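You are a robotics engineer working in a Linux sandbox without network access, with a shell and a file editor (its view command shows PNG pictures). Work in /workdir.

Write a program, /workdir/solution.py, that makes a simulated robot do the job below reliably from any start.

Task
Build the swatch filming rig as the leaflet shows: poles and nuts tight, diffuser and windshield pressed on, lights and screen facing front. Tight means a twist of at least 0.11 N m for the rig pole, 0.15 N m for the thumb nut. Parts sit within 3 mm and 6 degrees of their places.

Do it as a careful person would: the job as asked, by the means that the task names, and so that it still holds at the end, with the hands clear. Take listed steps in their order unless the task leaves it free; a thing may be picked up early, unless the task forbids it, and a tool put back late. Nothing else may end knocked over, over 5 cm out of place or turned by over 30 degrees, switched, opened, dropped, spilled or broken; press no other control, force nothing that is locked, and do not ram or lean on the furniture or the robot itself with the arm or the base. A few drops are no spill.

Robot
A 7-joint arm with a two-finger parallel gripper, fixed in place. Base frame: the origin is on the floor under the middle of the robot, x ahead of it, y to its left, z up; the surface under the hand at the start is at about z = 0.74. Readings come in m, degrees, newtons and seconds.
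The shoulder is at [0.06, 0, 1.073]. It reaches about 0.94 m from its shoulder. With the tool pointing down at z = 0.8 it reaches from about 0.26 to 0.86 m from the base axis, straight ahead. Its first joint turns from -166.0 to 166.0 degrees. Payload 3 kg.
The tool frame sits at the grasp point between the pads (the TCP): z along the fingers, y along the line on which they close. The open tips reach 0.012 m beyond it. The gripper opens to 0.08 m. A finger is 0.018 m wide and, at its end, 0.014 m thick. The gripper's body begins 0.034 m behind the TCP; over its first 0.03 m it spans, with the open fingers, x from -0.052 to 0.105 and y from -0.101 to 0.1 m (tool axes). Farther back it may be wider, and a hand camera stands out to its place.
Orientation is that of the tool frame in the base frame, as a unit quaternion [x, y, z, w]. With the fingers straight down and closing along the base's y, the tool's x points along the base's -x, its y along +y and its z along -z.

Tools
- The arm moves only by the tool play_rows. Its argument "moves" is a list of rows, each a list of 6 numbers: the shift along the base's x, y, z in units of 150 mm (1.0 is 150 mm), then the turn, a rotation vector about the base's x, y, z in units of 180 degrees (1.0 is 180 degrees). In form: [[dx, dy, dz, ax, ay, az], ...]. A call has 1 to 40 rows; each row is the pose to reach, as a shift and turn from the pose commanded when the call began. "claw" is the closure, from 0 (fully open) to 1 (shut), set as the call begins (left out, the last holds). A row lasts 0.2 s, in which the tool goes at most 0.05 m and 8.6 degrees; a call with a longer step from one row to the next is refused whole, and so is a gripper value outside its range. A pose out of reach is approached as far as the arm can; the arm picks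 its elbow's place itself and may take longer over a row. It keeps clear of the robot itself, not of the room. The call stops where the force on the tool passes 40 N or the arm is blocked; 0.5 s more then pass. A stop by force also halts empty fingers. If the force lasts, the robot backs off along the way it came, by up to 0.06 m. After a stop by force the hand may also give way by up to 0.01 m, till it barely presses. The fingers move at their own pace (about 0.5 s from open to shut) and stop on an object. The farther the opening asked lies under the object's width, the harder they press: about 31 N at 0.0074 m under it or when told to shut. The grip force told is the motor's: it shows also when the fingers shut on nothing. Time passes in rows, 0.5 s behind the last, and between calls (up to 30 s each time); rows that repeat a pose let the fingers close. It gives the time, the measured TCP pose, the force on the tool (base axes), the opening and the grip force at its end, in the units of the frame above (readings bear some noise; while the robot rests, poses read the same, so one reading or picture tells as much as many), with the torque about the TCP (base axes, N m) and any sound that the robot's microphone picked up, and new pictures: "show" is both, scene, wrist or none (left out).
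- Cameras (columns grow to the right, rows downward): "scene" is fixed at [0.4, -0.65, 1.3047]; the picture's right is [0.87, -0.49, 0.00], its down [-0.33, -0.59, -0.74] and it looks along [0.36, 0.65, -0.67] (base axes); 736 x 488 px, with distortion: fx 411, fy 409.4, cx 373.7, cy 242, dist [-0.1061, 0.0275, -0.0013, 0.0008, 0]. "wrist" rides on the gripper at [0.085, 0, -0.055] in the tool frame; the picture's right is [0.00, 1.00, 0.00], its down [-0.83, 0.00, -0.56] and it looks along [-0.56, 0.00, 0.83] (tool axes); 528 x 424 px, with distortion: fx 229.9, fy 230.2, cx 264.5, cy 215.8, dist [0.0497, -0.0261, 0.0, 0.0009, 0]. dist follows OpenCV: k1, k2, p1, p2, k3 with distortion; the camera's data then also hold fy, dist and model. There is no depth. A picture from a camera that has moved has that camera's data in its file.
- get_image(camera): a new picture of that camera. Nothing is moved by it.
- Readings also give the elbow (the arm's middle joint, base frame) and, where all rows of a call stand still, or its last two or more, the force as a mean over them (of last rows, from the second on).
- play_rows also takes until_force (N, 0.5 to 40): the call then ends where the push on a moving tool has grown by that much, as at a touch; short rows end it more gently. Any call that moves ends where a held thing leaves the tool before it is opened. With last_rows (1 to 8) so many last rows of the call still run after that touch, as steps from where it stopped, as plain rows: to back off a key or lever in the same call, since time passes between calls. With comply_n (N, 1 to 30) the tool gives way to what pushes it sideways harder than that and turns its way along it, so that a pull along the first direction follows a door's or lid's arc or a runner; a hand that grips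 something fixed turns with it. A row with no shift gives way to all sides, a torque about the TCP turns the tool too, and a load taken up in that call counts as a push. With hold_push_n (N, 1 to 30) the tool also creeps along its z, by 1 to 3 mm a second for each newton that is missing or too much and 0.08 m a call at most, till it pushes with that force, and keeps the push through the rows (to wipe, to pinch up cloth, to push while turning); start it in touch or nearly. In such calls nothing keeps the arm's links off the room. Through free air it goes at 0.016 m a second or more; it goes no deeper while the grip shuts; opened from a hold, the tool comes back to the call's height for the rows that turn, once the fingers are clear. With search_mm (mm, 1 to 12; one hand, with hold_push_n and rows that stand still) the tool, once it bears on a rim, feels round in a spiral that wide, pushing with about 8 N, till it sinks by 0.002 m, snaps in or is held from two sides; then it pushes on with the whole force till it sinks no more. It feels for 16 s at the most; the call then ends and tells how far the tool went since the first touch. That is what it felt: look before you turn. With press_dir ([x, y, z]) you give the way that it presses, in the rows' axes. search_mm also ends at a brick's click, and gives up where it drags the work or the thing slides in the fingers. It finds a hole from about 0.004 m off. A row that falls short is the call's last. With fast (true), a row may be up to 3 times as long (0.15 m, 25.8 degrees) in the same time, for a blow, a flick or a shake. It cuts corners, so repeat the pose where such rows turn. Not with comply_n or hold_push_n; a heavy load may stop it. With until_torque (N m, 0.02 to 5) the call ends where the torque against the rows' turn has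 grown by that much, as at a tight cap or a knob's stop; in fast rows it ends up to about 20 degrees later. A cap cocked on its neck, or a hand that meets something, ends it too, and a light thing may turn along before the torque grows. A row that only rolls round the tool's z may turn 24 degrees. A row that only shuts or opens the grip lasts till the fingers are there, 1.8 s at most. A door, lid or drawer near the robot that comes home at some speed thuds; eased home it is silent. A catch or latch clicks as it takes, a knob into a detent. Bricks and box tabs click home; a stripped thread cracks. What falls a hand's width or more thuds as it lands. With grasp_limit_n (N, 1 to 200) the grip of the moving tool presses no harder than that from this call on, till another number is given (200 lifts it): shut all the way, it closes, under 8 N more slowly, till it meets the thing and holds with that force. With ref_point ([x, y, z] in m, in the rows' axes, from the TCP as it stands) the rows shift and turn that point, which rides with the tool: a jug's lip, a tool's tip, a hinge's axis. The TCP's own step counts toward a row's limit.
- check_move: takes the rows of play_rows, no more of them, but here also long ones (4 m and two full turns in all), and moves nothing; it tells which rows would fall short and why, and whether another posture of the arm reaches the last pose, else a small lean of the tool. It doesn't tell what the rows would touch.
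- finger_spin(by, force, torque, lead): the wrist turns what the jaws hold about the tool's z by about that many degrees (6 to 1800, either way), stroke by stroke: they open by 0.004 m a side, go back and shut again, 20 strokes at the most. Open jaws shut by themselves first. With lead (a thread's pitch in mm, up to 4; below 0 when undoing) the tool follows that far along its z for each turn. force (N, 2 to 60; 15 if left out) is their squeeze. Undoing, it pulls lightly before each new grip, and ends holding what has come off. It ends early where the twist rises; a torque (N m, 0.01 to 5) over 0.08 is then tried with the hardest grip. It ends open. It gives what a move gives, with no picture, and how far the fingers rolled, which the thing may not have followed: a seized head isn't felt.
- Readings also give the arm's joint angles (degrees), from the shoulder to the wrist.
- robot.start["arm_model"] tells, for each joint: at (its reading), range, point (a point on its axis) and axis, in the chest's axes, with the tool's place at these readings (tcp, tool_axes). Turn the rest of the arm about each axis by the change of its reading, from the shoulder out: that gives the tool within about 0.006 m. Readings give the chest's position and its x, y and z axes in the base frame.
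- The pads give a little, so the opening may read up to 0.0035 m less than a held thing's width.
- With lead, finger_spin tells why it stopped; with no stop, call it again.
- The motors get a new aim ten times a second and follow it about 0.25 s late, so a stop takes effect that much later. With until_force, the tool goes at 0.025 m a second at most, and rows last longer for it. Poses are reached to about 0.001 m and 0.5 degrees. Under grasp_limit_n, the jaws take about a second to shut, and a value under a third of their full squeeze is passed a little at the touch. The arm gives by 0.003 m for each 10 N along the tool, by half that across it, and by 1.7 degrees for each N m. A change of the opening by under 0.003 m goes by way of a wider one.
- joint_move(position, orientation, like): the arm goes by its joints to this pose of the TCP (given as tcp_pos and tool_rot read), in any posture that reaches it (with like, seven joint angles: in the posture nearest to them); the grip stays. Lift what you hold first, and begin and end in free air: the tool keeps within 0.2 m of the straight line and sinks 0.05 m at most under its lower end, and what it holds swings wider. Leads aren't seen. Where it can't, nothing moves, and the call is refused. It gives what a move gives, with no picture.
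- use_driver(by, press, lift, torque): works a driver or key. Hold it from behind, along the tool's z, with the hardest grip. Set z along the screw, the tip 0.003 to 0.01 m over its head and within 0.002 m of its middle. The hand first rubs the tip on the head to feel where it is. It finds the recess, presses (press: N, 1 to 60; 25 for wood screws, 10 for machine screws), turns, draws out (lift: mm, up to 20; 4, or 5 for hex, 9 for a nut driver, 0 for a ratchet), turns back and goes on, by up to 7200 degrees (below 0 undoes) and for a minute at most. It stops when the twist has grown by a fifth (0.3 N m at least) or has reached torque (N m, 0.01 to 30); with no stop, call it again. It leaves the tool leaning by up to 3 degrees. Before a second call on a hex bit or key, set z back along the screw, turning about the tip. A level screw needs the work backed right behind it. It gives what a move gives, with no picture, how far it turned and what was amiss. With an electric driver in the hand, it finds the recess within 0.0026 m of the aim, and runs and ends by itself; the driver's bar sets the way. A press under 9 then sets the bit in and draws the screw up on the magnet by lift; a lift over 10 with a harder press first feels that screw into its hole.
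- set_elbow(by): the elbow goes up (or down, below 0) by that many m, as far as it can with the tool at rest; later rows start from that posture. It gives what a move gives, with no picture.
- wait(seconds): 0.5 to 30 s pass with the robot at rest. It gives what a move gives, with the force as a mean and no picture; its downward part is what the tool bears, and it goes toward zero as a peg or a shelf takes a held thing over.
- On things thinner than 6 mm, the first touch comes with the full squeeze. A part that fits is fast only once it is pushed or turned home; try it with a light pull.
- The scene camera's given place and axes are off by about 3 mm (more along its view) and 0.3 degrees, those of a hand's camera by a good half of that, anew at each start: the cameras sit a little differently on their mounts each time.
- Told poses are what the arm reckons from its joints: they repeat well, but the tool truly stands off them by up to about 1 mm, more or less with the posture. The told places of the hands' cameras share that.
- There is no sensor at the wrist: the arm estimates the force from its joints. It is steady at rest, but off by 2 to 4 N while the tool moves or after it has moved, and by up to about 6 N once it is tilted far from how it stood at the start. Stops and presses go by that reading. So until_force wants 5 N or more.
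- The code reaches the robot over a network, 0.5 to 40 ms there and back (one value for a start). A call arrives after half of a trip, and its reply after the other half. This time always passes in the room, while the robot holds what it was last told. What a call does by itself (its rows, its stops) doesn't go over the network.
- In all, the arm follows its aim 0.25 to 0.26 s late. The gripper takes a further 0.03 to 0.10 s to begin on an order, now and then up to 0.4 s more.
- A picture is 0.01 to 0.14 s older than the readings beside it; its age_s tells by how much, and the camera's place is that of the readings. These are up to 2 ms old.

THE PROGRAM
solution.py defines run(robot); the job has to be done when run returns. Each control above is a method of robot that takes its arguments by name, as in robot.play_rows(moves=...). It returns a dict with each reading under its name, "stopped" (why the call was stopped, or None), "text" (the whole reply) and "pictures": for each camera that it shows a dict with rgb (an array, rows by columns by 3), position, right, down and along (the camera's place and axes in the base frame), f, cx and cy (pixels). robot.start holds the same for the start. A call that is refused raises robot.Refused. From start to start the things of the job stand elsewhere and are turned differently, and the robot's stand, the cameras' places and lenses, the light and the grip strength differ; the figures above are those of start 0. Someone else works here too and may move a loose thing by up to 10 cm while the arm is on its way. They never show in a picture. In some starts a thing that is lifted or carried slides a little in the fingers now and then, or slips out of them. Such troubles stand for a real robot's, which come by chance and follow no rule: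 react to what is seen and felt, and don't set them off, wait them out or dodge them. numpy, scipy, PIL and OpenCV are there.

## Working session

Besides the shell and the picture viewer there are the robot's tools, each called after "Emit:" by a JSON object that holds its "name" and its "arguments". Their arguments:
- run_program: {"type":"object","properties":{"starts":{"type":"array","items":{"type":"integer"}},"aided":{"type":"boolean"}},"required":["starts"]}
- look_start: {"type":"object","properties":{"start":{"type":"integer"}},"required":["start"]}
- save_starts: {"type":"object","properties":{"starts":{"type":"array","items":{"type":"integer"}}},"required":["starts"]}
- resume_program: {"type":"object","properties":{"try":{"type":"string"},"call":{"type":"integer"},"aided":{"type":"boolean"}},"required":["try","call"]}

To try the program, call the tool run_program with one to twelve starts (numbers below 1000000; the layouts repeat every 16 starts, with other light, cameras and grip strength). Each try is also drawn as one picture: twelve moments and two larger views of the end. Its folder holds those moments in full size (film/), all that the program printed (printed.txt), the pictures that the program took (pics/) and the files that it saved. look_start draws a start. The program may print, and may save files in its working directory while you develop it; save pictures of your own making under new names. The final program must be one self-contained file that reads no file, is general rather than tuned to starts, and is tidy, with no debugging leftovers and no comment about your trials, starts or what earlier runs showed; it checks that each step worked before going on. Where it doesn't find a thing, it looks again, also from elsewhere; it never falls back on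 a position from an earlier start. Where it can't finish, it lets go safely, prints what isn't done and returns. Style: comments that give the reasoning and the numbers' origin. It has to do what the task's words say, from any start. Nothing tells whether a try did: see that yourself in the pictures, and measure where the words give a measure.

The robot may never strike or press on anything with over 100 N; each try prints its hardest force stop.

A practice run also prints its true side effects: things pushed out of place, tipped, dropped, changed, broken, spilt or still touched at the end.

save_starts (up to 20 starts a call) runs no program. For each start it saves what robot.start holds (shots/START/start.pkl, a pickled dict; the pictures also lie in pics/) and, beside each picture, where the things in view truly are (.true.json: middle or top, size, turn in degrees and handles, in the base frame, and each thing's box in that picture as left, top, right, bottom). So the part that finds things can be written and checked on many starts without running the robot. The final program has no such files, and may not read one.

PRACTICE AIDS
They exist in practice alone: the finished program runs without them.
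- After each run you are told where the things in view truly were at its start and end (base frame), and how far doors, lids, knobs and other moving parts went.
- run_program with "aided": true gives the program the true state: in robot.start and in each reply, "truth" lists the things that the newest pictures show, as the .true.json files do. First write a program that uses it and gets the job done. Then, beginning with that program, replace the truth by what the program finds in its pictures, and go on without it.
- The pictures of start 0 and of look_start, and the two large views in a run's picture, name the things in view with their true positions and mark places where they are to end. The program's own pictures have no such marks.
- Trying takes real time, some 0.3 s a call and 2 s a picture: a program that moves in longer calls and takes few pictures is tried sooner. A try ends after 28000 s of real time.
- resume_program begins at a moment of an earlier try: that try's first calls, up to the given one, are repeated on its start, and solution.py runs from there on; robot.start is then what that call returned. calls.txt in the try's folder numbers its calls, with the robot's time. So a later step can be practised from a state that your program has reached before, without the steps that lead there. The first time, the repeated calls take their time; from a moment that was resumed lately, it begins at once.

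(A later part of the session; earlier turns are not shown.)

```bash
cd /workdir; cat src/c_view.py src/d_arm.py
```

```text
# ----------------------------------------------------------------------------- pictures

class Mount:
    """Where a camera sits on its carrier (the tool or the base): as told, and the error found in that."""

    def __init__(self, picture, carrier):
        told = shift(1000 * np.asarray(picture["position"]))
        axes = np.array([picture[name] for name in ("right", "down", "along")], float).T
        told[:3, :3] = Rotation.from_matrix(axes).as_matrix()
        self.told, self.error = inv(carrier) @ told, np.eye(4)


class View:
    """One picture. Its place is reckoned from the tool's pose, so that eye and hand share one error."""

    def __init__(self, picture, mount, carrier, covers=()):
        self.mount, self.carrier, self.covers = mount, carrier, list(covers)
        self.focal = np.array([picture["f"], picture.get("fy", picture["f"])])
        self.centre = np.array([picture["cx"], picture["cy"]])
        self.dist = picture.get("dist", np.zeros(5))
        rgb = np.asarray(picture["rgb"], np.float32)
        self.size = np.array(rgb.shape[1::-1])
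        few = cv2.blur(rgb, (5, 5))[:2 * len(rgb) // 3:4, ::4].reshape(-1, 3)
        level = few.min(1)
        self.rgb = rgb / np.median(few[level >= np.percentile(level, 70)], 0)

    def tone(self):
        smooth = cv2.GaussianBlur(self.rgb, None, 0.9) + 0.03
        return np.log(np.dstack([smooth.mean(2), smooth[..., :2] / smooth[..., 1:]]))

    def unhidden(self):
        """An image that is 0 at the picture's border and where the hand is in the way, else 1."""
        return np.pad(1 - self.silhouette(self.covers)[2:-2, 2:-2], 2)

    def from_hand(self):
        """The same picture placed in the tool's frame, in which a held part keeps still."""
        view = copy.copy(self)
        view.carrier, view.covers = np.eye(4), [Body(self.covers[0].shape, np.eye(4))]
        return view

    def silhouette(self, bodies):
        pixels = np.mgrid[1:self.size[0]:3, 1:self.size[1]:3].T.astype(np.float32)
        rays = cv2.undistortPoints((pixels.reshape(-1, 1, 2) - self.centre) / self.focal, np.eye(3), np.array(self.dist))
        far = carry(self.pose, 3000 * np.c_[rays[:, 0], np.ones(len(rays))]).reshape(*pixels.shape[:2], 3)
        hit = sum((body.blocks(self.eye, far, 2) for body in bodies), np.zeros(pixels.shape[:2])) > 0
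        return cv2.resize(hit.astype(np.float32), self.size)

    @property
    def pose(self):
        return self.carrier @ self.mount.told @ self.mount.error

    @property
    def eye(self):
        return self.pose[:3, 3]

    def project(self, points):
        """Pixels of base-frame points (OpenCV's lens model); far off the picture if out of view."""
        local = carry(inv(self.pose), points)
        depth = np.maximum(local[..., 2], 1e-3)
        x, y = np.clip(local[..., 0] / depth, -9, 9), np.clip(local[..., 1] / depth, -9, 9)
        k1, k2, p1, p2, k3 = self.dist
        r = x * x + y * y
        gain = 1 + r * (k1 + r * (k2 + r * k3))
        bent = np.stack([x * gain + 2 * p1 * x * y + p2 * (r + 2 * x * x),
                         y * gain + 2 * p2 * x * y + p1 * (r + 2 * y * y)], -1)
        return np.where(r[..., None] < 2.6, bent * self.focal + self.centre, -999).astype(np.float32)

    def sees(self, points, others=(), margin=3):
        pixels = self.project(points)
        seen = ((pixels > margin) & (pixels < self.size - 1 - margin)).all(-1)
        for body in [*self.covers, *others]:
            if seen.any():
                seen[seen] = ~body.blocks(self.eye, points[seen] + 3 * unit(self.eye - points[seen]), 1.2)
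        return seen

    def sample(self, points, image):
        return read_off(image, self.project(points))


def read_off(image, pixels):
    values = cv2.remap(image, pixels.reshape(len(pixels), -1, 2), None, cv2.INTER_LINEAR,
                       borderMode=cv2.BORDER_REPLICATE)
    return values.reshape(pixels.shape[:-1] + image.shape[2:])


class Edges:
    """How the colour changes across a body's strokes, up to reach pixels to either side."""

    STEP = 0.5

    def __init__(self, body, views, others, reach):
        self.offsets = np.arange(-reach, reach + 0.01, self.STEP)
        columns = []
        for index, view in enumerate(views):
            points, across, fade, outer = body.shape.outline(carry(inv(body.pose), view.eye))
            points, across = carry(body.pose, points), across @ body.pose[:3, :3].T
            seen = view.sees(points, [other for other in others if other is not body]).all(1)
            if seen.any():
                points, across = points[seen], across[seen]
                pixel = 1 / np.maximum(norm(view.project(points + across) - view.project(points)).mean(1), 0.05)
                line = points[:, :, None] + across[:, :, None] * np.outer(pixel, self.offsets)[:, None, :, None]
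                columns.append((points.mean(1), unit(across.mean(1)), outer[seen], pixel,
                                np.full(len(points), index), view.sample(line, view.rgb).mean(1), fade[seen]))
        self.count = sum(len(column[0]) for column in columns)
        if self.count:
            self.points, self.across, self.outer, self.pixel, self.view, colours, fade = (
                np.concatenate(column) for column in zip(*columns))
            slope = ndimage.gaussian_filter1d(colours, 0.6 / self.STEP, 1, order=1, mode="nearest")
            steep = norm(slope) / np.sqrt(3)
            least = steep * np.where(fade.any(1), 0.1, 1)[:, None]
            self.slope = np.clip(dot(slope, fade[:, None]), least, steep) / self.STEP

    def strength(self):
        # A step of 2 % of the table's brightness per pixel is about where grain ends.
        return self.slope ** 2 / (self.slope ** 2 + 0.02 ** 2)

    def nearest(self, width):
        """Offset (pixels) and strength of the likeliest step within about width of each stroke."""
        before, here, after = self.slope[:, :-2], self.slope[:, 1:-1], self.slope[:, 2:]
        likely = here * ((here >= before) & (here > after)) * np.exp(-0.5 * (self.offsets[1:-1] / width) ** 2)
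        best = (np.arange(self.count), likely.argmax(1))
        bend = np.maximum(2 * here[best] - before[best] - after[best], 1e-9)
        between = np.clip((after[best] - before[best]) / (2 * bend), -0.5, 0.5)
        return self.offsets[1:-1][best[1]] + between * self.STEP, self.strength()[:, 1:-1][best] * (likely[best] > 0)

    def support(self, moves):
        """How well a step is borne out where each stroke gets to by each of its moves (pixels)."""
        leading = self.slope / (ndimage.maximum_filter1d(self.slope, 13, 1) + 1e-9)
        peaks = self.strength() * np.sqrt(leading) * (self.slope == ndimage.maximum_filter1d(self.slope, 3, 1))
        # A pixel's doubt in the picture, and 0.7 mm in the model.
        doubt = 0.7 + (0.7 / self.pixel[:, None]) ** 2
        near = np.max([np.roll(peaks, lag, 1) * np.exp(-0.5 * (lag * self.STEP) ** 2 / doubt) for lag in range(-6, 7)], 0)
        index = np.rint((moves - self.offsets[0]) / self.STEP).astype(int) + 1
        return np.take_along_axis(np.pad(near, ((0, 0), (1, 1))), np.clip(index, 0, len(self.offsets) + 1), 1)

    def levers(self, about, axes=np.eye(3)):
        """Pixels that each stroke moves per mm of shift and per degree of turn about a point."""
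        spin = np.radians(np.cross(self.points - about, self.across))
        return np.hstack([self.across @ axes, spin @ axes]) / self.pixel[:, None]

    def pulls(self, width):
        """Offsets with their weights for least squares."""
        offset, strength = self.nearest(width)
        return offset, strength * np.where(self.outer, 1, 0.2) / (1 + (2 * offset / width) ** 2) ** 2 / 0.4 ** 2


def fit(bodies, views, slack, others=(), axes=np.eye(3), about=None, widths=(4, 2.5, 1.5, 1.2, 1.0)):
    """Moves bodies as one onto their edges; returns how far they went.

    slack says how far they may be off. Both are 3 shifts and 3 turns along the given axes.
    """
    about = np.mean([body.middle for body in bodies], 0) if about is None else about
    prior = np.diag(1 / np.maximum(np.array(slack, float), 1e-3) ** 2)
    starts, moved = [body.pose for body in bodies], np.zeros(6)
    for width in widths:
        normal, pull = prior.copy(), -prior @ moved
        for view in views:
            sums = np.zeros((6, 7))
            for body in bodies:
                edges = Edges(body, [view], [*bodies, *others], np.ceil(2 * width) + 2)
                if edges.count:
                    offset, weight = edges.pulls(width)
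                    levers = edges.levers(about + axes @ moved[:3], axes)
                    sums += levers.T * weight @ np.c_[levers, offset]
            # However many edges a picture has, it tells no more than is known of its camera's pose.
            doubt = np.repeat([0.15 + norm(view.eye - about) / 1000, 0.07], 3) ** 2
            sums = np.linalg.solve(np.eye(6) + sums[:, :6] * doubt, sums)
            normal, pull = normal + sums[:, :6], pull + sums[:, 6]
        moved += np.linalg.solve(normal, pull)
        for body, start in zip(bodies, starts):
            body.pose = nudged(start, axes @ moved[:3], axes @ moved[3:], about)
    return moved


def peg_turn(microphone, views):
    """By how much the microphone's square peg is turned, in pictures taken from one place.

    The peg is small and shiny, so steps either way count, and all may be off by 2 pixels.
    """
    view, run, half = views[0], spread(-5, 5, 0.5)[:, None], PEG / 2 - 0.2
    points, along = np.r_[half * X + run * Y, half * (X + Y) + (run + 6) * Z], np.repeat([Y, Z], len(run), 0)
    images = [np.sqrt(cv2.GaussianBlur(view.rgb.mean(2), None, 0.7)) for view in views]
    moves = np.mgrid[-2:2.1:0.5, -2:2.1:0.5].reshape(2, -1).T.astype(np.float32)
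    barrel = Body(Shape(MICROPHONE.solids[1]), microphone.pose)

    def score(by):
        sides = microphone.pose @ turn(Z, by) @ MICROPHONE.alike
        here, on = (carry_each(sides, these).transpose(0, 2, 1) for these in (points, points + along))
        hidden = Body(MICROPHONE, sides[0]).blocks(view.eye, here + unit(view.eye - here), -0.4)
        seen = ~hidden & ~barrel.blocks(view.eye, here, 0.8)
        pixels = view.project(here) + moves[:, None, None]
        across = unit(view.project(on) - view.project(here))[..., ::-1] * np.float32([0.7, -0.7])
        steps = seen * [read_off(image, pixels + across) - read_off(image, pixels - across) for image in images]
        edges = (steps / np.hypot(steps, 0.03)).reshape(len(images), len(moves), 8, -1).sum(3)
        return (np.abs(edges).sum((0, 2)) * np.exp(-dot(moves, moves) / 40)).max() / np.sqrt(seen.sum() + 1)

    return max(range(-44, 46, 2), key=score)


def calibrate(bodies, views, widths=(5, 3, 2, 1.5, 1.0, 1.0)):
    """Corrects the camera's mount, in place, so that resting bodies agree between the views."""
    mount = views[0].mount.error
    for width in widths:
        size = 6 + 6 * len(bodies)
        stiffness = 1 / np.array([2, 2, 3, 0.2, 0.2, 0.2] + [50, 50, 0.5, 0.1, 0.1, 20] * len(bodies)) ** 2
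        moved = np.zeros(size)
        moved[:6] = np.r_[mount[:3, 3], rotvec(mount)]
        normal, pull = np.diag(stiffness), np.zeros(size)
        for k, body in enumerate(bodies, 1):
            moved[6 * k + 2:6 * k + 5] = body.pose[2, 3] - TABLE, *np.degrees(np.cross(Z, body.pose[:3, 2]))[:2]
            for view in views:
                edges = Edges(body, [view], bodies, np.ceil(2 * width) + 2)
                if edges.count:
                    offset, weight = edges.pulls(width)
                    levers = np.zeros((edges.count, size))
                    levers[:, :6] = -edges.levers(view.eye, view.pose[:3, :3])
                    levers[:, 6 * k:6 * k + 6] = edges.levers(body.middle)
                    normal += levers.T * weight @ levers
                    pull += levers.T @ (weight * offset)
        step = np.linalg.solve(normal, pull - stiffness * moved).reshape(-1, 2, 3)
        mount[:] = mount @ shift(step[0, 0]) @ turn(step[0, 1])
        for body, (offset, rotation) in zip(bodies, step[1:]):
            body.pose = nudged(body.pose, offset, rotation, body.middle)


# ----------------------------------------------------------------------------- the arm

DOWN = np.diag([-1.0, 1.0, -1.0, 1.0])      # fingers down, the camera looking along +x
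FULL_GAP = 80.0
# The links' lengths, read off arm_model, and the elbow's angle when the wrist is farthest out.
UPPER_ARM, FOREARM, ELBOW_ASIDE, WRIST_ASIDE, WRIST_BACK = 316.0, 384.0, 82.5, 88.0, 207.0
STRETCHED = 26.8


@functools.cache
def hand_shape(gap):
    """The hand in the tool frame: four blocks for the fingers, then the body, camera and flange."""
    fingers = [Box(width, (side * (gap / 2 + inner), side * (gap / 2 + outer)), z)
               for width, inner, outer, z in ((18, 0, 15, (-6, 12)), (21, 6, 25, (-34, -6))) for side in (-1, 1)]
    return Shape(*fingers, Box(34, 204, (-50, -34)), Box(54, 208, (-100, -50)), Box((-52, 0), 44, (-100, -44)),
                 Box((68, 112), 44, (-90, -44)), Box((0, 85), 30, (-105, -70)), Box((-88, 45), 90, (-165, -100)),
                 step=100)


@functools.cache
def hand_in_view(gap):
    return Shape(*hand_shape(gap).solids[:6], step=100)


class Kinematics:
    """The arm's geometry, worked out for many postures (rows of seven joint angles) at once."""

    def __init__(self, start):
        model, chest = start["arm_model"], 1000 * np.array(start["chest position"])
        self.zero, self.limits = np.array(model["at"]), np.array(model["range"]).T
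        self.points, self.axes = chest + 1000 * np.array(model["point"]), unit(np.array(model["axis"]))
        self.tool = told_pose(start)
        self.shoulder = self.points[0]

    def forward(self, postures):
        """The tool's poses, and each joint's point and axis."""
        link, points, axes = np.tile(np.eye(4), (len(postures), 1, 1)), [], []
        for point, axis, change in zip(self.points, self.axes, np.radians(postures - self.zero).T):
            points.append(link[:, :3, :3] @ point + link[:, :3, 3])
            axes.append(link[:, :3, :3] @ axis)
            twist = np.zeros((4, 4))
            twist[:3, :3], twist[:3, 3] = np.cross(np.eye(3), axis), np.cross(point, axis)
            change = change[:, None, None]
            link = link @ (np.eye(4) + np.sin(change) * twist + (1 - np.cos(change)) * (twist @ twist))
        return link @ self.tool, np.stack(points, 1), np.stack(axes, 1)

    def linearised(self, postures, poses):
        """The Jacobians and what is missing to the poses; 300 mm count as much as a radian."""
        tool, points, axes = self.forward(postures)
        jacobian = np.concatenate([np.cross(axes, tool[:, None, :3, 3] - points) / 300, axes], 2)
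        spin = np.cross(tool[:, :3, :3], poses[:, :3, :3], axis=1).sum(2) / 2
        return jacobian.transpose(0, 2, 1), np.hstack([(poses - tool)[:, :3, 3] / 300, spin])

    def follow(self, poses, near, spared=()):
        """Postures for the poses near the given ones, with their ease; a spared joint moves little."""
        poses = np.reshape(poses, (-1, 4, 4))
        postures = np.zeros((len(poses), 7)) + near
        tool = self.forward(postures)[0]
        postures[:, 6] += bearing((tool.transpose(0, 2, 1) @ poses)[:, :2, 0])
        give = np.where(np.isin(np.arange(7), spared), 0.05, 1)[:, None]
        busy = np.arange(len(poses))
        for _ in range(25):
            jacobian, error = self.linearised(postures[busy], poses[busy])
            back = give * jacobian.transpose(0, 2, 1)
            step = np.degrees(back @ np.linalg.solve(jacobian @ back + 2e-3 * np.eye(6), error[..., None]))[..., 0]
            postures[busy] += step / np.maximum(np.abs(step).max(1, keepdims=True) / 20, 1)
            postures[:, :6] = np.clip(postures[:, :6], *self.limits[:, :6])
            postures[:, 3] = np.maximum(postures[:, 3], STRETCHED)
            busy = busy[norm(error) > 2e-4]
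            if not len(busy):
                break
        middle = self.limits[:, 6].mean()
        postures[:, 6] = middle + wrap(postures[:, 6] - middle)
        reached = np.abs(self.forward(postures)[0] - poses).max(1) @ [40, 40, 40, 1] < 0.8
        return postures, np.where(reached, self.ease(postures), -1)

    def every_posture(self, poses):
        """All postures for each pose, by steps of the last joint; NaN where there is none."""
        x, y, ahead, tcp = (poses[:, None, :3, k] for k in range(4))
        roll = np.radians(np.repeat(spread(*self.limits[:, 6], 7), 2))[:, None]
        side = np.cos(roll) * y + np.sin(roll) * x
        out = np.cross(ahead, side)
        span = tcp - WRIST_BACK * ahead - WRIST_ASIDE * out - self.shoulder
        upper, lower = np.hypot([UPPER_ARM, FOREARM], ELBOW_ASIDE)
        with np.errstate(invalid="ignore"):
            elbow = np.radians(STRETCHED) + np.arccos((dot(span, span) - upper ** 2 - lower ** 2) / (2 * upper * lower))
            along = FOREARM + UPPER_ARM * np.cos(elbow) + ELBOW_ASIDE * np.sin(elbow)
            pitch = np.arctan2(dot(span, out), dot(span, ahead)) + np.resize([-1, 1], len(roll)) * np.arccos(
                along / np.hypot(dot(span, out), dot(span, ahead)))
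        forearm = np.cos(pitch)[..., None] * ahead + np.sin(pitch)[..., None] * out
        under = unit(along[..., None] * forearm - span)
        hinge = np.cross(forearm, under)
        up = np.cos(elbow)[..., None] * forearm - np.sin(elbow)[..., None] * under
        lean = np.cross(Z, up)
        lean = unit(lean) * np.sign(dot(lean, hinge))[..., None]

        def about(axis, a, b):
            return np.arctan2(dot(axis, np.cross(a, b)), dot(a, b))

        return np.degrees(np.stack(np.broadcast_arrays(
            about(Z, Y, lean), about(lean, Z, up), about(up, lean, hinge), elbow, about(forearm, hinge, side),
            pitch, roll[:, 0]), -1))

    def ease(self, postures):
        """1 or more well inside the arm's range, 0 at a joint's end or at full stretch."""
        room = np.minimum(postures - self.limits[0], self.limits[1] - postures) / [20, 15, 20, 10, 15, 15, 15]
        return np.nan_to_num(np.minimum(room.min(-1), (postures[..., 3] - STRETCHED) / 30), nan=-1)

    def inverse(self, poses):
        """Postures and their ease: elbow straight up where that will do, else swung aside."""
        poses = np.reshape(poses, (-1, 4, 4))
        toward = bearing(poses[:, :3, 3] - WRIST_BACK * poses[:, :3, 2] - self.shoulder)
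        postures, ease = self.follow(poses, np.outer(toward, np.eye(7)[0]) + [0, 25, 0, 85, 0, 60, 0], spared=2)
        hard = np.flatnonzero(ease < 0.6)
        others = self.every_posture(poses[hard])
        aside = np.abs(np.sin(np.radians(others[..., 1])) * np.sin(np.radians(others[..., 2])))
        easy = np.minimum(self.ease(others), 0.9) * np.nan_to_num(1 - 0.7 * aside ** 2 - np.abs(others[..., 4]) / 1000)
        for k, options, rated in zip(hard, others, easy):
            if rated.max() > max(ease[k], 0):
                postures[k], ease[k] = options[rated.argmax()], rated.max()
        return postures, ease

    def balls(self, postures):
        """Centres and radii of balls that hold the forearm and the wrist."""
        _, points, axes = self.forward(postures)
        wrist, forearm, side, tool = points[:, 5], axes[:, 4], axes[:, 5], axes[:, 6]
        head = points[:, 6] + dot(wrist - points[:, 6], tool)[:, None] * tool
        centres = [head - 30 * tool, head + 20 * tool, wrist, wrist + 75 * side, wrist + 80 * side - 70 * forearm,
                   wrist + 60 * side - 140 * forearm, *[wrist - back * forearm for back in (200, 260, 320, 384)]]
        return np.stack(centres, 1), np.array([55, 52, 58, 58, 45, 45, 62, 62, 65, 70])


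def told_pose(reply):
    pose = shift(1000 * np.array(reply["tcp_pos"]))
    pose[:3, :3] = Rotation.from_quat(reply["tool_rot"]).as_matrix()
    return pose


def line(start, end, step=45.0, turn_step=8.0):
    """Poses along a straight move, within what one row may do (50 mm, 8.6 degrees)."""
    offset, rotation = difference(start, end)
    count = int(np.ceil(max(norm(offset) / step, norm(rotation) / turn_step, 1)))
    return [nudged(start, offset * k / count, rotation * k / count) for k in range(1, count + 1)]


class Arm:
    """The robot's controls in this program's units. aim is the pose last commanded."""

    def __init__(self, robot):
        self.robot, self.snapped = robot, False
        self.take(robot.start)
        self.aim = self.pose

    def take(self, reply):
        self.reply = reply
        self.snapped |= "snap" in reply["text"]
        self.pose = told_pose(reply)
        self.gap = 1000 * reply["finger_gap"]
        self.joints = np.array(reply["joint angles"])

    def arrived(self, pose):
        offset, rotation = difference(self.pose, pose)
        there = not self.reply["stopped"] and norm(offset) < 4 and norm(rotation) < 2.5
        self.aim = pose if there else self.pose
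        return there

    def play(self, poses, gap=None, **options):
        """Goes through the poses; tells whether the arm got to the end of them."""
        if gap is not None:
            options["claw"] = float(np.clip(1 - gap / FULL_GAP, 0, 1))
        for first in range(0, len(poses), 40):
            part = poses[first:first + 40]
            rows = [(np.concatenate(difference(self.aim, pose)) / np.repeat([150, 180], 3)).tolist() for pose in part]
            self.take(self.robot.play_rows(moves=rows, **options))
            if not self.arrived(part[-1]):
                return False
        return True

    def swing(self, pose, posture):
        """Goes to a pose by the joints, ending in the given posture."""
        try:
            self.take(self.robot.joint_move(
                position=(pose[:3, 3] / 1000).tolist(), like=posture.tolist(),
                orientation=Rotation.from_matrix(pose[:3, :3]).as_quat().tolist()))
        except self.robot.Refused:
            return False
        return self.arrived(pose)

    def spin(self, degrees, torque):
        """Screws on what is between the fingers (M6, so 1 mm a turn); returns why it stopped, if it did."""
        self.take(self.robot.finger_spin(by=degrees, force=20, torque=torque, lead=1.0))
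        self.aim = self.pose
        return self.reply["stopped"]

    def move(self, pose, step=45.0, **options):
        return self.play(line(self.aim, pose, step), **options)

    def move_by(self, offset, step=45.0, **options):
        return self.move(shift(offset) @ self.aim, step, **options)

    def stay(self, rows=1, **options):
        return self.play([self.aim] * rows, **options)
```

```bash
cd /workdir; cat src/a_geom.py src/b_parts.py
```

```text
import copy
import functools
import itertools
from collections import Counter, namedtuple

import cv2
import numpy as np
from scipy import ndimage
from scipy.optimize import linprog
from scipy.spatial import KDTree
from scipy.spatial.transform import Rotation

# Lengths are in mm and angles in degrees, poses are 4 x 4 matrices in the base frame.
TABLE = 740.0
X, Y, Z = np.eye(3)


class Trouble(Exception):
    """A step did not work; the message says what was seen or felt."""


# ----------------------------------------------------------------------------- poses

def unit(v):
    return v / np.maximum(np.linalg.norm(v, axis=-1, keepdims=True), 1e-9)


def norm(v):
    return np.linalg.norm(v, axis=-1)


def dot(a, b):
    return (a * b).sum(-1)


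def shift(*offset):
    pose = np.eye(4)
    pose[:3, 3] = np.ravel(offset)
    return pose


def turn(axis, degrees=1.0):
    """A turn by degrees about a unit axis, or by a rotation vector in degrees."""
    pose = np.eye(4)
    pose[:3, :3] = cv2.Rodrigues(np.radians(degrees) * np.asarray(axis, float))[0]
    return pose


def inv(pose):
    return np.linalg.inv(pose)


def carry(pose, points):
    return np.asarray(points, float) @ pose[:3, :3].T + pose[:3, 3]


def carry_each(poses, points):
    """The points as carried by each of the poses: an array of poses by 3 by points."""
    return poses[:, :3, :3] @ points.T + poses[:, :3, 3:]


def rotvec(pose):
    return Rotation.from_matrix(pose[..., :3, :3]).as_rotvec(degrees=True)


def difference(a, b):
    """The shift and the rotation vector (base axes) that lead from pose a to pose b."""
    return b[:3, 3] - a[:3, 3], rotvec(b @ inv(a))


def nudged(pose, offset, rotation, about=None):
    about = pose[:3, 3] if about is None else about
    return shift(about + offset) @ turn(rotation) @ shift(-about) @ pose


def askew(pose):
    """The sine of the angle between the vertical and the pose's nearest axis."""
    return norm(np.sort(np.abs(pose[2, :3]))[:2])


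def angle(a, b):
    return np.degrees(np.arccos(np.clip(dot(unit(a), unit(b)), -1, 1)))


def bearing(v):
    return np.degrees(np.arctan2(v[..., 1], v[..., 0]))


def wrap(degrees):
    return (degrees + 180) % 360 - 180


def spread(low, high, step):
    return np.linspace(low, high, max(2, int(np.ceil((high - low) / step)) + 1))


# ----------------------------------------------------------------------------- solids
# One model of each thing serves for finding it, for measuring it and for keeping clear of it.
# Edges are cut into strokes of a few points each; averaging along a stroke tames the grain.

STROKE = 4

# Each paint's tone and its spread, measured against the table's white: the logarithms of its
# brightness, of red over green and of green over blue.
PAINTS = {"dark": ((-2.0, 0.02, 0.02), (1.45, 0.2, 0.25)), "metal": ((-0.6, -0.02, -0.025), (0.4, 0.06, 0.06)),
          "milky": ((-0.1, 0.012, 0.042), (0.8, 0.04, 0.032)), "white": ((-0.3, 0.03, 0.068), (0.8, 0.05, 0.042)),
          "cream": ((-0.1, 0.04, 0.11), (0.8, 0.07, 0.09)), "wood": ((-0.6, 0.21, 0.34), (0.9, 0.1, 0.15)),
          "red": ((-0.8, 1.35, 0.02), (0.9, 0.5, 0.2)), "pink": ((-0.8, 0.58, -0.23), (0.7, 0.2, 0.12)),
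          "blue": ((-1.0, -0.36, -0.35), (0.7, 0.2, 0.18)), "teal": ((-0.6, -0.28, 0.05), (0.8, 0.18, 0.12)),
          "yellow": ((-0.6, 0.2, 0.9), (0.9, 0.13, 0.45)), "orange": ((-0.9, 0.52, 0.95), (0.9, 0.2, 0.5)),
          "diodes": ((-0.9, 0.06, 0.3), (0.8, 0.12, 0.3))}
# A mix of red, green and blue that rises on stepping off a paint. For the coloured paints it is
# blind to grey, and so to shadows.
FADES = {"dark": (1, 1, 1), "cream": (-1, -1, -1), "red": (-4, 2, 2), "pink": (-3, 3, 0), "blue": (6, 0, -6),
         "yellow": (-1, -1, 2), "orange": (-1.5, 0, 1.5), "teal": (4, -2, -2), "white": (-3, -1, 4), "wood": (-2, 0, 2)}


def strokes(count):
    """Fractions of an edge's length, as count strokes."""
    return ((np.arange(count * STROKE) + 0.5) / (count * STROKE)).reshape(count, STROKE, 1)


def slab(origin, ray, low, high):
    """From where to where along a ray one coordinate lies between low and high."""
    ray = np.where(np.abs(ray) < 1e-9, 1e-9, ray)
    a, b = (low - origin) / ray, (high - origin) / ray
    return np.minimum(a, b), np.maximum(a, b)


def outside(excess):
    """Signed distance from the amounts by which points exceed a solid's bounds."""
    return norm(np.maximum(excess, 0)) + np.minimum(excess.max(-1), 0)


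class Box:
    """A block; each extent is (low, high), or one number for a width about zero."""

    def __init__(self, x, y, z, paint=None, bevel=0.8):
        spans = [(-s / 2, s / 2) if np.isscalar(s) else sorted(s) for s in (x, y, z)]
        self.low, self.high = np.array(spans, float).T
        self.middle, self.half = (self.low + self.high) / 2, (self.high - self.low) / 2
        self.paint, self.bevel = paint, bevel

    def edges(self):
        """Yields strokes with the normals of the two faces that meet there."""
        for k in range(3):
            along, first, second = np.roll(np.eye(3), -k, 0)
            reach = self.half[k] - min(max(self.bevel, 1.5), self.half[k] / 2)
            run = (2 * strokes(int(np.clip(round(reach / 4.5), 1, 8))) - 1) * reach * along
            for a, b in itertools.product((first, -first), (second, -second)):
                yield self.middle + (a + b) * self.half + run, a, b

    def flanks(self, eye):
        return []

    def skin(self, step):
        """Yields points on the surface with their normals."""
        for k in range(3):
            for side in (-1, 1):
                axes = [spread(low, high, step) for low, high in zip(self.low, self.high)]
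                axes[k] = [self.middle[k] + side * self.half[k]]
                yield np.stack(np.meshgrid(*axes), -1).reshape(-1, 3), side * np.eye(3)[k]

    def distance(self, points):
        return outside(np.abs(points - self.middle) - self.half)

    def blocks(self, eye, rays, grow):
        enter, leave = slab(eye, rays, self.low - grow, self.high + grow)
        return np.maximum(enter.max(-1), 0) < np.minimum(leave.min(-1), 1)


class Round:
    """A solid turned about z from (radius, height) pairs, with a bore right through if given."""

    def __init__(self, profile, paint=None, at=(0, 0), bore=0.0, bevel=0.4):
        self.radii, self.heights = np.array(profile, float).T
        self.at = np.array([*at, 0.0])
        self.paint, self.bore, self.bevel = paint, bore, bevel
        self.low, self.high = (self.at + side * self.radii.max() * (X + Y) + self.heights[end] * Z
                               for side, end in ((-1, 0), (1, -1)))

    @staticmethod
    def spokes(turns):
        return np.cos(2 * np.pi * turns) * X + np.sin(2 * np.pi * turns) * Y

    def edges(self):
        for end, cap in ((0, -Z), (-1, Z)):
            for radius, side in ((self.radii[end], 1), (self.bore, -1)):
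                if radius > 1.5:
                    out = self.spokes(strokes(int(np.clip(1.2 * radius, 6, 28))))
                    yield self.at + radius * out + self.heights[end] * Z, cap, side * out

    def flanks(self, eye):
        """Yields the strokes where the line of sight grazes the wall, with the wall's normals."""
        eye = eye - self.at
        for r0, r1, z0, z1 in zip(self.radii, self.radii[1:], self.heights, self.heights[1:]):
            part = 0.05 + 0.9 * strokes(int(np.ceil((z1 - z0) / 11)))
            radius, z, slope = r0 + (r1 - r0) * part, z0 + (z1 - z0) * part, (r0 - r1) / (z1 - z0)
            cosine = (radius + slope * (z - eye[2])) / max(norm(eye[:2]), 1e-6)
            if np.abs(cosine).max() < 0.95 and z1 - z0 > 1.2:
                for side in (-1, 1):
                    out = self.spokes(bearing(eye) / 360 + side * np.arccos(cosine) / (2 * np.pi))
                    yield self.at + radius * out + z * Z, unit(out + slope * Z)

    def skin(self, step):
        def ring(radius):
            count = max(1, int(2 * np.pi * radius / step) + 1)
            return self.spokes(np.arange(count)[:, None] / count)

        for z in spread(self.heights[0], self.heights[-1], step):
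            for radius, side in ((np.interp(z, self.heights, self.radii), 1), (self.bore, -1)):
                if radius:
                    yield self.at + radius * ring(radius) + z * Z, side * ring(radius)
        for end, cap in ((0, -Z), (-1, Z)):
            for radius in spread(self.bore, self.radii[end], step)[bool(self.bore):-1]:
                yield self.at + radius * ring(radius) + self.heights[end] * Z, cap

    def distance(self, points):
        radius, z = norm(points[..., :2] - self.at[:2]), points[..., 2]
        radial = radius - np.interp(z, self.heights, self.radii)
        if self.bore:
            radial = np.maximum(radial, self.bore - radius)
        return outside(np.stack([radial, np.maximum(self.heights[0] - z, z - self.heights[-1])], -1))

    def blocks(self, eye, rays, grow):
        eye = eye - self.at
        square = np.maximum(dot(rays[..., :2], rays[..., :2]), 1e-9)
        nearest = -dot(rays[..., :2], eye[..., :2]) / square
        miss = norm(eye[..., :2]) ** 2 - nearest ** 2 * square

        def chord(radius):
            half = np.sqrt(np.maximum(radius ** 2 - miss, 0) / square)
            return nearest - half, nearest + half

        hit = np.zeros(rays.shape[:-1], bool)
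        for k in range(len(self.radii) - 1):
            # A cone counts as its outer cylinder when grown, as its inner one when shrunk.
            radius = (max if grow > 0 else min)(self.radii[k:k + 2]) + grow
            low, high = slab(eye[..., 2], rays[..., 2], self.heights[k] - grow, self.heights[k + 1] + grow)
            enter, leave = chord(radius)
            enter, leave = np.maximum(np.maximum(enter, low), 0), np.minimum(np.minimum(leave, high), 1)
            into, out_of = chord(self.bore and self.bore - grow)
            hit |= (enter < leave) & ~((into <= enter) & (leave <= out_of))
        return hit


def rim(width, depth, at):
    """The mouth of an oblong pocket in a top face, as strokes with their faces' normals."""
    for along, across, length, span in ((X, Y, width, depth), (Y, X, depth, width)):
        run = (strokes(int(np.clip(round(length / 12), 1, 4))) - 0.5) * (length - 2) * along
        for side in (-1, 1):
            yield np.array(at) + run + side * span / 2 * across, Z, -side * across


class Shape:
    """A rigid thing made of solids. Marks are further edges and decals further paint, without bulk.

    creases: whether the edges between two faces in view show. sought: the paints it is found by.
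    """

    def __init__(self, *solids, marks=(), decals=(), creases=True, sought=(), step=4.0):
        self.solids, self.creases = solids, creases
        self.sought = sought or tuple(solid.paint for solid in solids if solid.paint)[:1]
        edges, skin = [], []
        for index, solid in enumerate(solids):
            def exposed(points):
                gaps = [other.distance(points) for other in solids if other is not solid]
                return np.min(gaps + [np.ones(points.shape[:-1])], 0) > 0.3

            for points, a, b in solid.edges():
                edge = np.stack(np.broadcast_arrays(points, a, b, solid.bevel, FADES.get(solid.paint, 0)), 1)
                edges.append(edge[exposed(points).all(1)])
            for points, normals in solid.skin(step):
                skin.append(np.stack(np.broadcast_arrays(points, normals, index), 1)[exposed(points)])
        edges += [np.stack(np.broadcast_arrays(*edge, 0, 0), 1) for mark in marks for edge in mark]
        self.edges = np.concatenate(edges).transpose(1, 0, 2, 3)
        # The points are shuffled, so that the first few are a fair sample of the surface.
        self.points, self.normals, owner = np.random.default_rng(0).permutation(np.concatenate(skin)).transpose(1, 0, 2)
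        self.paints = np.array([solid.paint for solid in solids], object)[owner[:, 0].astype(int)]
        for decal in decals:
            self.paints[decal.distance(self.points) < 0] = decal.paint
        self.middle = (self.points.min(0) + self.points.max(0)) / 2
        self.radius = norm(self.points - self.middle).max()
        self.bounds = np.array([(solid.low, solid.high) for solid in solids])
        self.corners = np.array([c for box in self.bounds for c in itertools.product(*box.T)])

    def distance(self, points):
        return np.min([solid.distance(points) for solid in self.solids], 0)

    def blocks(self, eye, points, grow):
        """Whether the thing, grown by so much, stands between the eye and each point."""
        return np.any([solid.blocks(eye, points - eye, grow) for solid in self.solids], 0)

    def outline(self, eye):
        """The strokes seen from eye: points, direction across, fade, and which form the silhouette."""
        points, a, b, bevel, fade = self.edges
        sight = unit(points - eye)
        facing_a, facing_b = -dot(a, sight).mean(1), -dot(b, sight).mean(1)
        outer = facing_a * facing_b < 0
        across = unit(np.cross(np.cross(a, b), sight))
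        across *= np.where(dot(across, a + b).sum(1) < 0, -1, 1)[:, None, None]
        rounded = points + bevel * (np.where(outer[:, None, None], across, unit(a + b)) - a - b)
        keep = outer | (self.creases & (np.minimum(facing_a, facing_b) > 0.2))
        found = [(points[keep], rounded[keep], across[keep], fade[keep, 0], outer[keep])]
        for solid in self.solids:
            found += [(p, p, n, np.ones((len(p), 3)) * FADES.get(solid.paint, 0), np.ones(len(p), bool))
                      for p, n in solid.flanks(eye)]
        columns = [np.concatenate(column) for column in zip(*found)]
        seen = ~self.blocks(eye, columns[0], -0.6).any(1)
        points, rounded, across, fade, outer = (column[seen] for column in columns)
        before_itself = self.blocks(eye, 2 * (points + 1.5 * across) - eye, -0.1).any(1)
        return rounded, across, fade, outer & ~before_itself


class Body:
    """A shape at a pose."""

    def __init__(self, shape, pose):
        self.shape, self.pose = shape, pose

    @property
    def middle(self):
        return carry(self.pose, self.shape.middle)

    @property
    def points(self):
        return carry(self.pose, self.shape.points)

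    def distance(self, points):
        return self.shape.distance(carry(inv(self.pose), points))

    def blocks(self, eye, points, grow):
        rays = points - eye
        along = np.clip(dot(rays, self.middle - eye) / dot(rays, rays), 0, 1)
        near = norm(eye + along[..., None] * rays - self.middle) < self.shape.radius + grow
        if near.any():
            back = inv(self.pose)
            near[near] = self.shape.blocks(carry(back, eye), carry(back, points[near]), grow)
        return near


# ----------------------------------------------------------------------------- the kit
# Sizes are measured on close pictures of the parts. A part's x runs to the right and its y to
# the back as the leaflet draws it, z up from its lowest face; the two rings have z along the
# direction in which they shine.

# Where a part may be pinched: closing axis, width there, points between the pads, reluctance.
Grip = namedtuple("Grip", "axis width anchors cost", defaults=[0.0])
# How a part may be found: the axis that points up, and how high it stands in which holder.
Rest = namedtuple("Rest", "up height holder", defaults=[0.0, None])


class Kind(Shape):
    """A kind of part.

    steady: how it may be set down. tips: how it comes to rest if let go leaning so far to one side.
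    rough: turns that the shutting fingers may give it, with the width that they then span. turns: in how
    many turns about z it fits alike. sunk: fingers keep above this z. dislike: what a grasp costs extra,
    given the tool's pose in the part's frame. telltale: the side with print or a hole, if little else
    tells its top from its bottom.
    """

    def __init__(self, name, *solids, rests=(Rest(Z),), steady=(), tips=(), grips=(), rough=(), turns=1, sunk=-99,
                 dislike=lambda tool: 0, telltale=None, **more):
        super().__init__(*solids, **more)
        self.name, self.rests, self.steady, self.grips, self.rough = name, rests, steady, grips, rough
        self.tips, self.sunk, self.dislike, self.telltale = tips, sunk, dislike, telltale
        self.alike = np.array([turn(Z, 360 * k / turns) for k in range(turns)])

    def resting(self, up, height=0.0):
        """Its pose when it rests over the base frame's origin with the given axis up."""
        pose = turn(X, 180) if up[2] < -0.999 else turn(unit(np.cross(up, Z)), angle(up, Z))
        x, y, _ = carry(pose, self.middle)
        return shift(-x, -y, TABLE + height - carry(pose, self.points)[:, 2].min()) @ pose


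def rests(*ups):
    return [Rest(up) for up in ups]


DECK = 24.0                     # height of the foot's top
STUD_X, STUD_Y = 95.0, 30.0     # the foot's two studs
POLE_BODY = 75.0
BAR_TOP = 16.0
SOCKET_X = 60.0                 # the bar's outer sockets; a third lies between them
PEG, PEG_LENGTH = 11.4, 12.0    # the square peg of the microphone and both lights
RING_PEG_END = 147.0            # from the ring light's centre
RING_FACE, GROOVE = 16.0, 3.0
DIFFUSER_RADIUS = 59.0
ROUND = 24                      # the turns in which a round part is tried

PARTS_BLOCK = Shape(Box((-83, 27), 44, (-6, 12.5), "wood", 2.0))
FILTER_HOLDER = Shape(Box(60, 40, (-4, 15), "wood", 2.0))
PHONE_STAND = Shape(Box(100, 56, (-6, 20.5), "wood", 2.0))
REMOTE_HOLDER = Kind("remote's holder", Box(50, 40, (-4, 12), "wood", 2.0), turns=2)

FOOT = Kind(
    "rig foot", Box(230, 120, (0, DECK), "dark", 1.0),
    *[Round([(3, DECK), (3, 32), (2.2, 33)], at=(x, STUD_Y)) for x in (-STUD_X, STUD_X)],
    marks=[rim(62, 25, (0, 20, DECK - 0.5)), rim(76, 11, (0, -40, DECK - 0.5)), rim(32, 12, (80, -30, DECK - 0.5))],
    step=6)
POLE = Kind(
    "rig pole", Round([(11, 0), (11, POLE_BODY)], "metal"), Round([(3, POLE_BODY), (3, 98), (2, 99)]),
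    rests=rests(Z, X), steady=[Z], turns=ROUND, grips=[Grip(Y, 22, [66 * Z, 52 * Z])])
BATTERY = Kind(
    "battery pack", Box(60, 23, (0, 34), "white", 2.5), rests=rests(Z, Y, X), steady=[Z], turns=2,
    tips=[(Z, 15, Y), (Y, 15, -Z)], grips=[Grip(Y, 23, [20 * Z]), Grip(X, 60, [20 * Z], 0.5)], telltale=Z)
BAR = Kind(
    "cross bar", Box(220, 26, (0, BAR_TOP), "dark", 1.0),
    marks=[rim(12.5, 12.5, (x, 0, BAR_TOP - 0.5)) for x in (-SOCKET_X, 0, SOCKET_X)],
    rough=[(nudged(np.eye(4), 0, by * X, -13 * np.sign(by) * Y), 26) for by in (-10, -5, 5, 10)],
    rests=rests(Z, Y), steady=[Z], turns=2,
    grips=[Grip(Y, 26, [8 * Z]), *[Grip(Y, 26, [(-x, 0, 8), (x, 0, 8)], cost) for x, cost in ((30, 1), (60, 5))]])
NUT = Kind(
    "thumb nut", Round([(12.7, 0), (12.7, 15.8)], "red", bevel=1.0), rests=rests(Z, X), steady=[Z], turns=ROUND,
    tips=[(Z, 30, X), (X, 15, -Z)], grips=[Grip(Y, 25.5, [7.5 * Z])], telltale=-Z)
# How the microphone's peg is turned is seen in the hand, unless the camera leans over its head.
MICROPHONE = Kind(
    "microphone", Box(PEG, PEG, (0, PEG_LENGTH), bevel=0.5), Round([(10.4, PEG_LENGTH), (10.4, 45)], "blue", bevel=1.2),
    Round([(7.9, 45), (7.9, 64), (5.5, 69)], "metal"), rests=rests(Z, X), steady=[Z], turns=4,
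    grips=[Grip(turn(Z, by)[:3, 0], 20.8, [34 * Z]) for by in range(0, 90, 15)],
    dislike=lambda tool: 8 * (tool[2, 0] > 0.01))
FILL_LIGHT = Kind(
    "fill light", Box(PEG, PEG, (0, PEG_LENGTH), bevel=0.5), Round([(8.5, PEG_LENGTH), (8.5, 30)]),
    Box(39.6, (-8.2, 13.8), (30, 70), "dark", 1.0),
    *[Box((20 * side, 23 * side), (-16, 2), (30, 70), "dark", 0.4) for side in (-1, 1)],
    *[Box((16.3 * side, 20 * side), (-16, -13), (30, 70), "dark", 0.4) for side in (-1, 1)],
    Box(40, (-16, -8), (30, 33), "dark", 0.4), decals=[Box(34, (-9, -7), (33, 67), "diodes")],
    rests=[Rest(Z, 6, PARTS_BLOCK), *rests(-Y, Y, X, -X, -Z, Z)], steady=[-Y, Y, Z], tips=[(-Y, 15, -Z)],
    grips=[Grip(X, 46, [(0, -6, 54)]), Grip(Y, 30, [(x, -1.1, 54) for x in (-12, 12)], 12)])
FILTER = Kind(
    "colour filter", Box(38, 3, (0, 50), "orange", 0.3), rests=[Rest(Z, 4, FILTER_HOLDER), Rest(Y)], steady=[Y],
    turns=2, grips=[Grip(Y, 3, [42 * Z]), Grip(X, 38, [42 * Z, 49 * Z], 2.0)])
WINDSHIELD = Kind(
    "foam windshield", Round([(12, 0), (14.1, 3), (14.6, 17), (14.2, 28.5), (11, 33.7), (1, 35.5)], "pink"),
    rests=rests(Z, X), steady=[Z], tips=[(Z, 15, X)], turns=ROUND, grips=[Grip(Y, 28, [17 * Z])], telltale=-Z)
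# The ring light's face lies at the bottom of a groove, which takes the diffuser with 1 mm of play.
RING_LIGHT = Kind(
    "ring light", Round([(62, 0), (62, RING_FACE + GROOVE)], "dark", bore=60.7, bevel=0),
    Round([(40.2, 0), (40.2, RING_FACE + GROOVE)], "dark", bore=38, bevel=0),
    Round([(60.3, RING_FACE), (60.3, RING_FACE + 0.5)], "cream", bore=40.6, bevel=0),
    Round([(61, 0), (61, RING_FACE)], "dark", bore=40),
    Box(22, (PEG_LENGTH - RING_PEG_END, -60), (0, RING_FACE), "dark"),
    Box(PEG, (-RING_PEG_END, PEG_LENGTH - RING_PEG_END), (8 - PEG / 2, 8 + PEG / 2), bevel=0.5),
    creases=False, sought=("dark", "cream"), rests=rests(Z, -Z), steady=[Z, -Z],
    grips=[Grip(X, 22, [(0, -78, 8), (0, -90, 8)]), Grip(X, 24, [(-50, 0, 9), (50, 0, 9)], 2.0)],
    dislike=lambda tool: max(abs(tool[2, 3] - 8) - 7, 0))
DIFFUSER = Kind(
    "diffuser ring", Round([(DIFFUSER_RADIUS, 0), (DIFFUSER_RADIUS, 11)], "milky", bore=41), steady=[Z], turns=ROUND,
    sunk=GROOVE, grips=[Grip(X, 18, [(50, 0, 6.3), (50, 0, 7.3)])], dislike=lambda tool: angle(tool[:3, 2], -Z) / 4)
REMOTE = Kind(
    "shutter remote", Box(30, 9.5, (0, 50), "yellow", 2.5), decals=[Box(15, 10, (26, 42), "dark"), Box(9, 10, (11, 20))],
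    rests=[Rest(Z), Rest(Z, 4, REMOTE_HOLDER), *rests(Y, X)], steady=[Z], turns=2,
    rough=[(turn(Z, by), 32) for by in (-40, -20, 20, 40)],
    grips=[Grip(X, 30, [36 * Z, 47 * Z]), Grip(Y, 9.5, [40 * Z], 1.0)])
PHONE = Kind(
    "phone", Box(74, 9, (0, 146), "teal", 3.0), decals=[Box(70, (-5, -4), (3, 143), "dark")], sought=("dark", "teal"),
    rests=[Rest(Z, 6, PHONE_STAND), *rests(-Y, Y, Z)], steady=[Z, -Y],
    grips=[Grip(X, 74, [125 * Z, 105 * Z, 80 * Z]), Grip(Y, 9, [125 * Z], 1.0)])
# The leaflet is a board that leans back by 30 degrees. It is found by its dark last picture.
LEAFLET = Shape(Box(420, (0, 3), (-1, 304), bevel=0), step=8)
LEAFLET_PICTURE = Kind("leaflet", Box((61, 191), (-0.3, 0), (11.5, 78.5), "dark", 0),
                       sought=("dark", "red", "teal", "pink"), rests=[Rest(turn(X, 30)[:3, 2], 17)])

# One step of the leaflet. seat: the part's place in the foot's frame. guides: what it has to
# meet. entry: how far it slides from the first touch to its seat. torque: how tight, in N m.
Step = namedtuple("Step", "name kind seat guides entry torque", defaults=[0.0])
BAR_SEAT = shift(0, STUD_Y, DECK + POLE_BODY)
SOCKET = BAR_SEAT @ shift(0, 0, BAR_TOP - PEG_LENGTH)
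RING_SEAT = SOCKET @ shift(0, RING_FACE / 2, RING_PEG_END) @ turn(X, 90)
RING_LEAN = 8.5                 # how far the ring light can lean in its socket and still rest there
# The leaflet's panels, in order. Within a panel the order is free; the low part had best come
# first, as the tall ones would be in the hand's way. Torques are half as much again as asked for.
PANELS = [
    [Step("battery pack", BATTERY, shift(0, 20, 12), ["foot"], 12),
     Step("left pole", POLE, shift(-STUD_X, STUD_Y, DECK), ["foot"], 9, 0.2),
     Step("right pole", POLE, shift(STUD_X, STUD_Y, DECK), ["foot"], 9, 0.2)],
    [Step("cross bar", BAR, BAR_SEAT, ["left pole", "right pole"], 24)],
    [Step("left nut", NUT, BAR_SEAT @ shift(-STUD_X, 0, BAR_TOP), ["left pole", "cross bar"], 8, 0.23),
     Step("right nut", NUT, BAR_SEAT @ shift(STUD_X, 0, BAR_TOP), ["right pole", "cross bar"], 8, 0.23)],
    [Step("fill light", FILL_LIGHT, SOCKET @ shift(SOCKET_X, 0, 0), ["cross bar"], PEG_LENGTH),
     Step("microphone", MICROPHONE, SOCKET @ shift(-SOCKET_X, 0, 0), ["cross bar"], PEG_LENGTH)],
    [Step("colour filter", FILTER, SOCKET @ shift(SOCKET_X, -10.5, 33), ["fill light"], 37),
     Step("windshield", WINDSHIELD, SOCKET @ shift(-SOCKET_X, 0, 44), ["microphone"], 24)],
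    [Step("ring light", RING_LIGHT, RING_SEAT, ["cross bar"], PEG_LENGTH)],
    [Step("diffuser", DIFFUSER, RING_SEAT @ shift(0, 0, RING_FACE), ["ring light"], GROOVE)],
    [Step("shutter remote", REMOTE, shift(80, -30, 8), ["foot"], 16),
     Step("phone", PHONE, shift(0, -40, 6), ["foot"], 18)]]
STEPS = [step for panel in PANELS for step in panel]
PANEL_OF = {step.name: number for number, panel in enumerate(PANELS) for step in panel}
```

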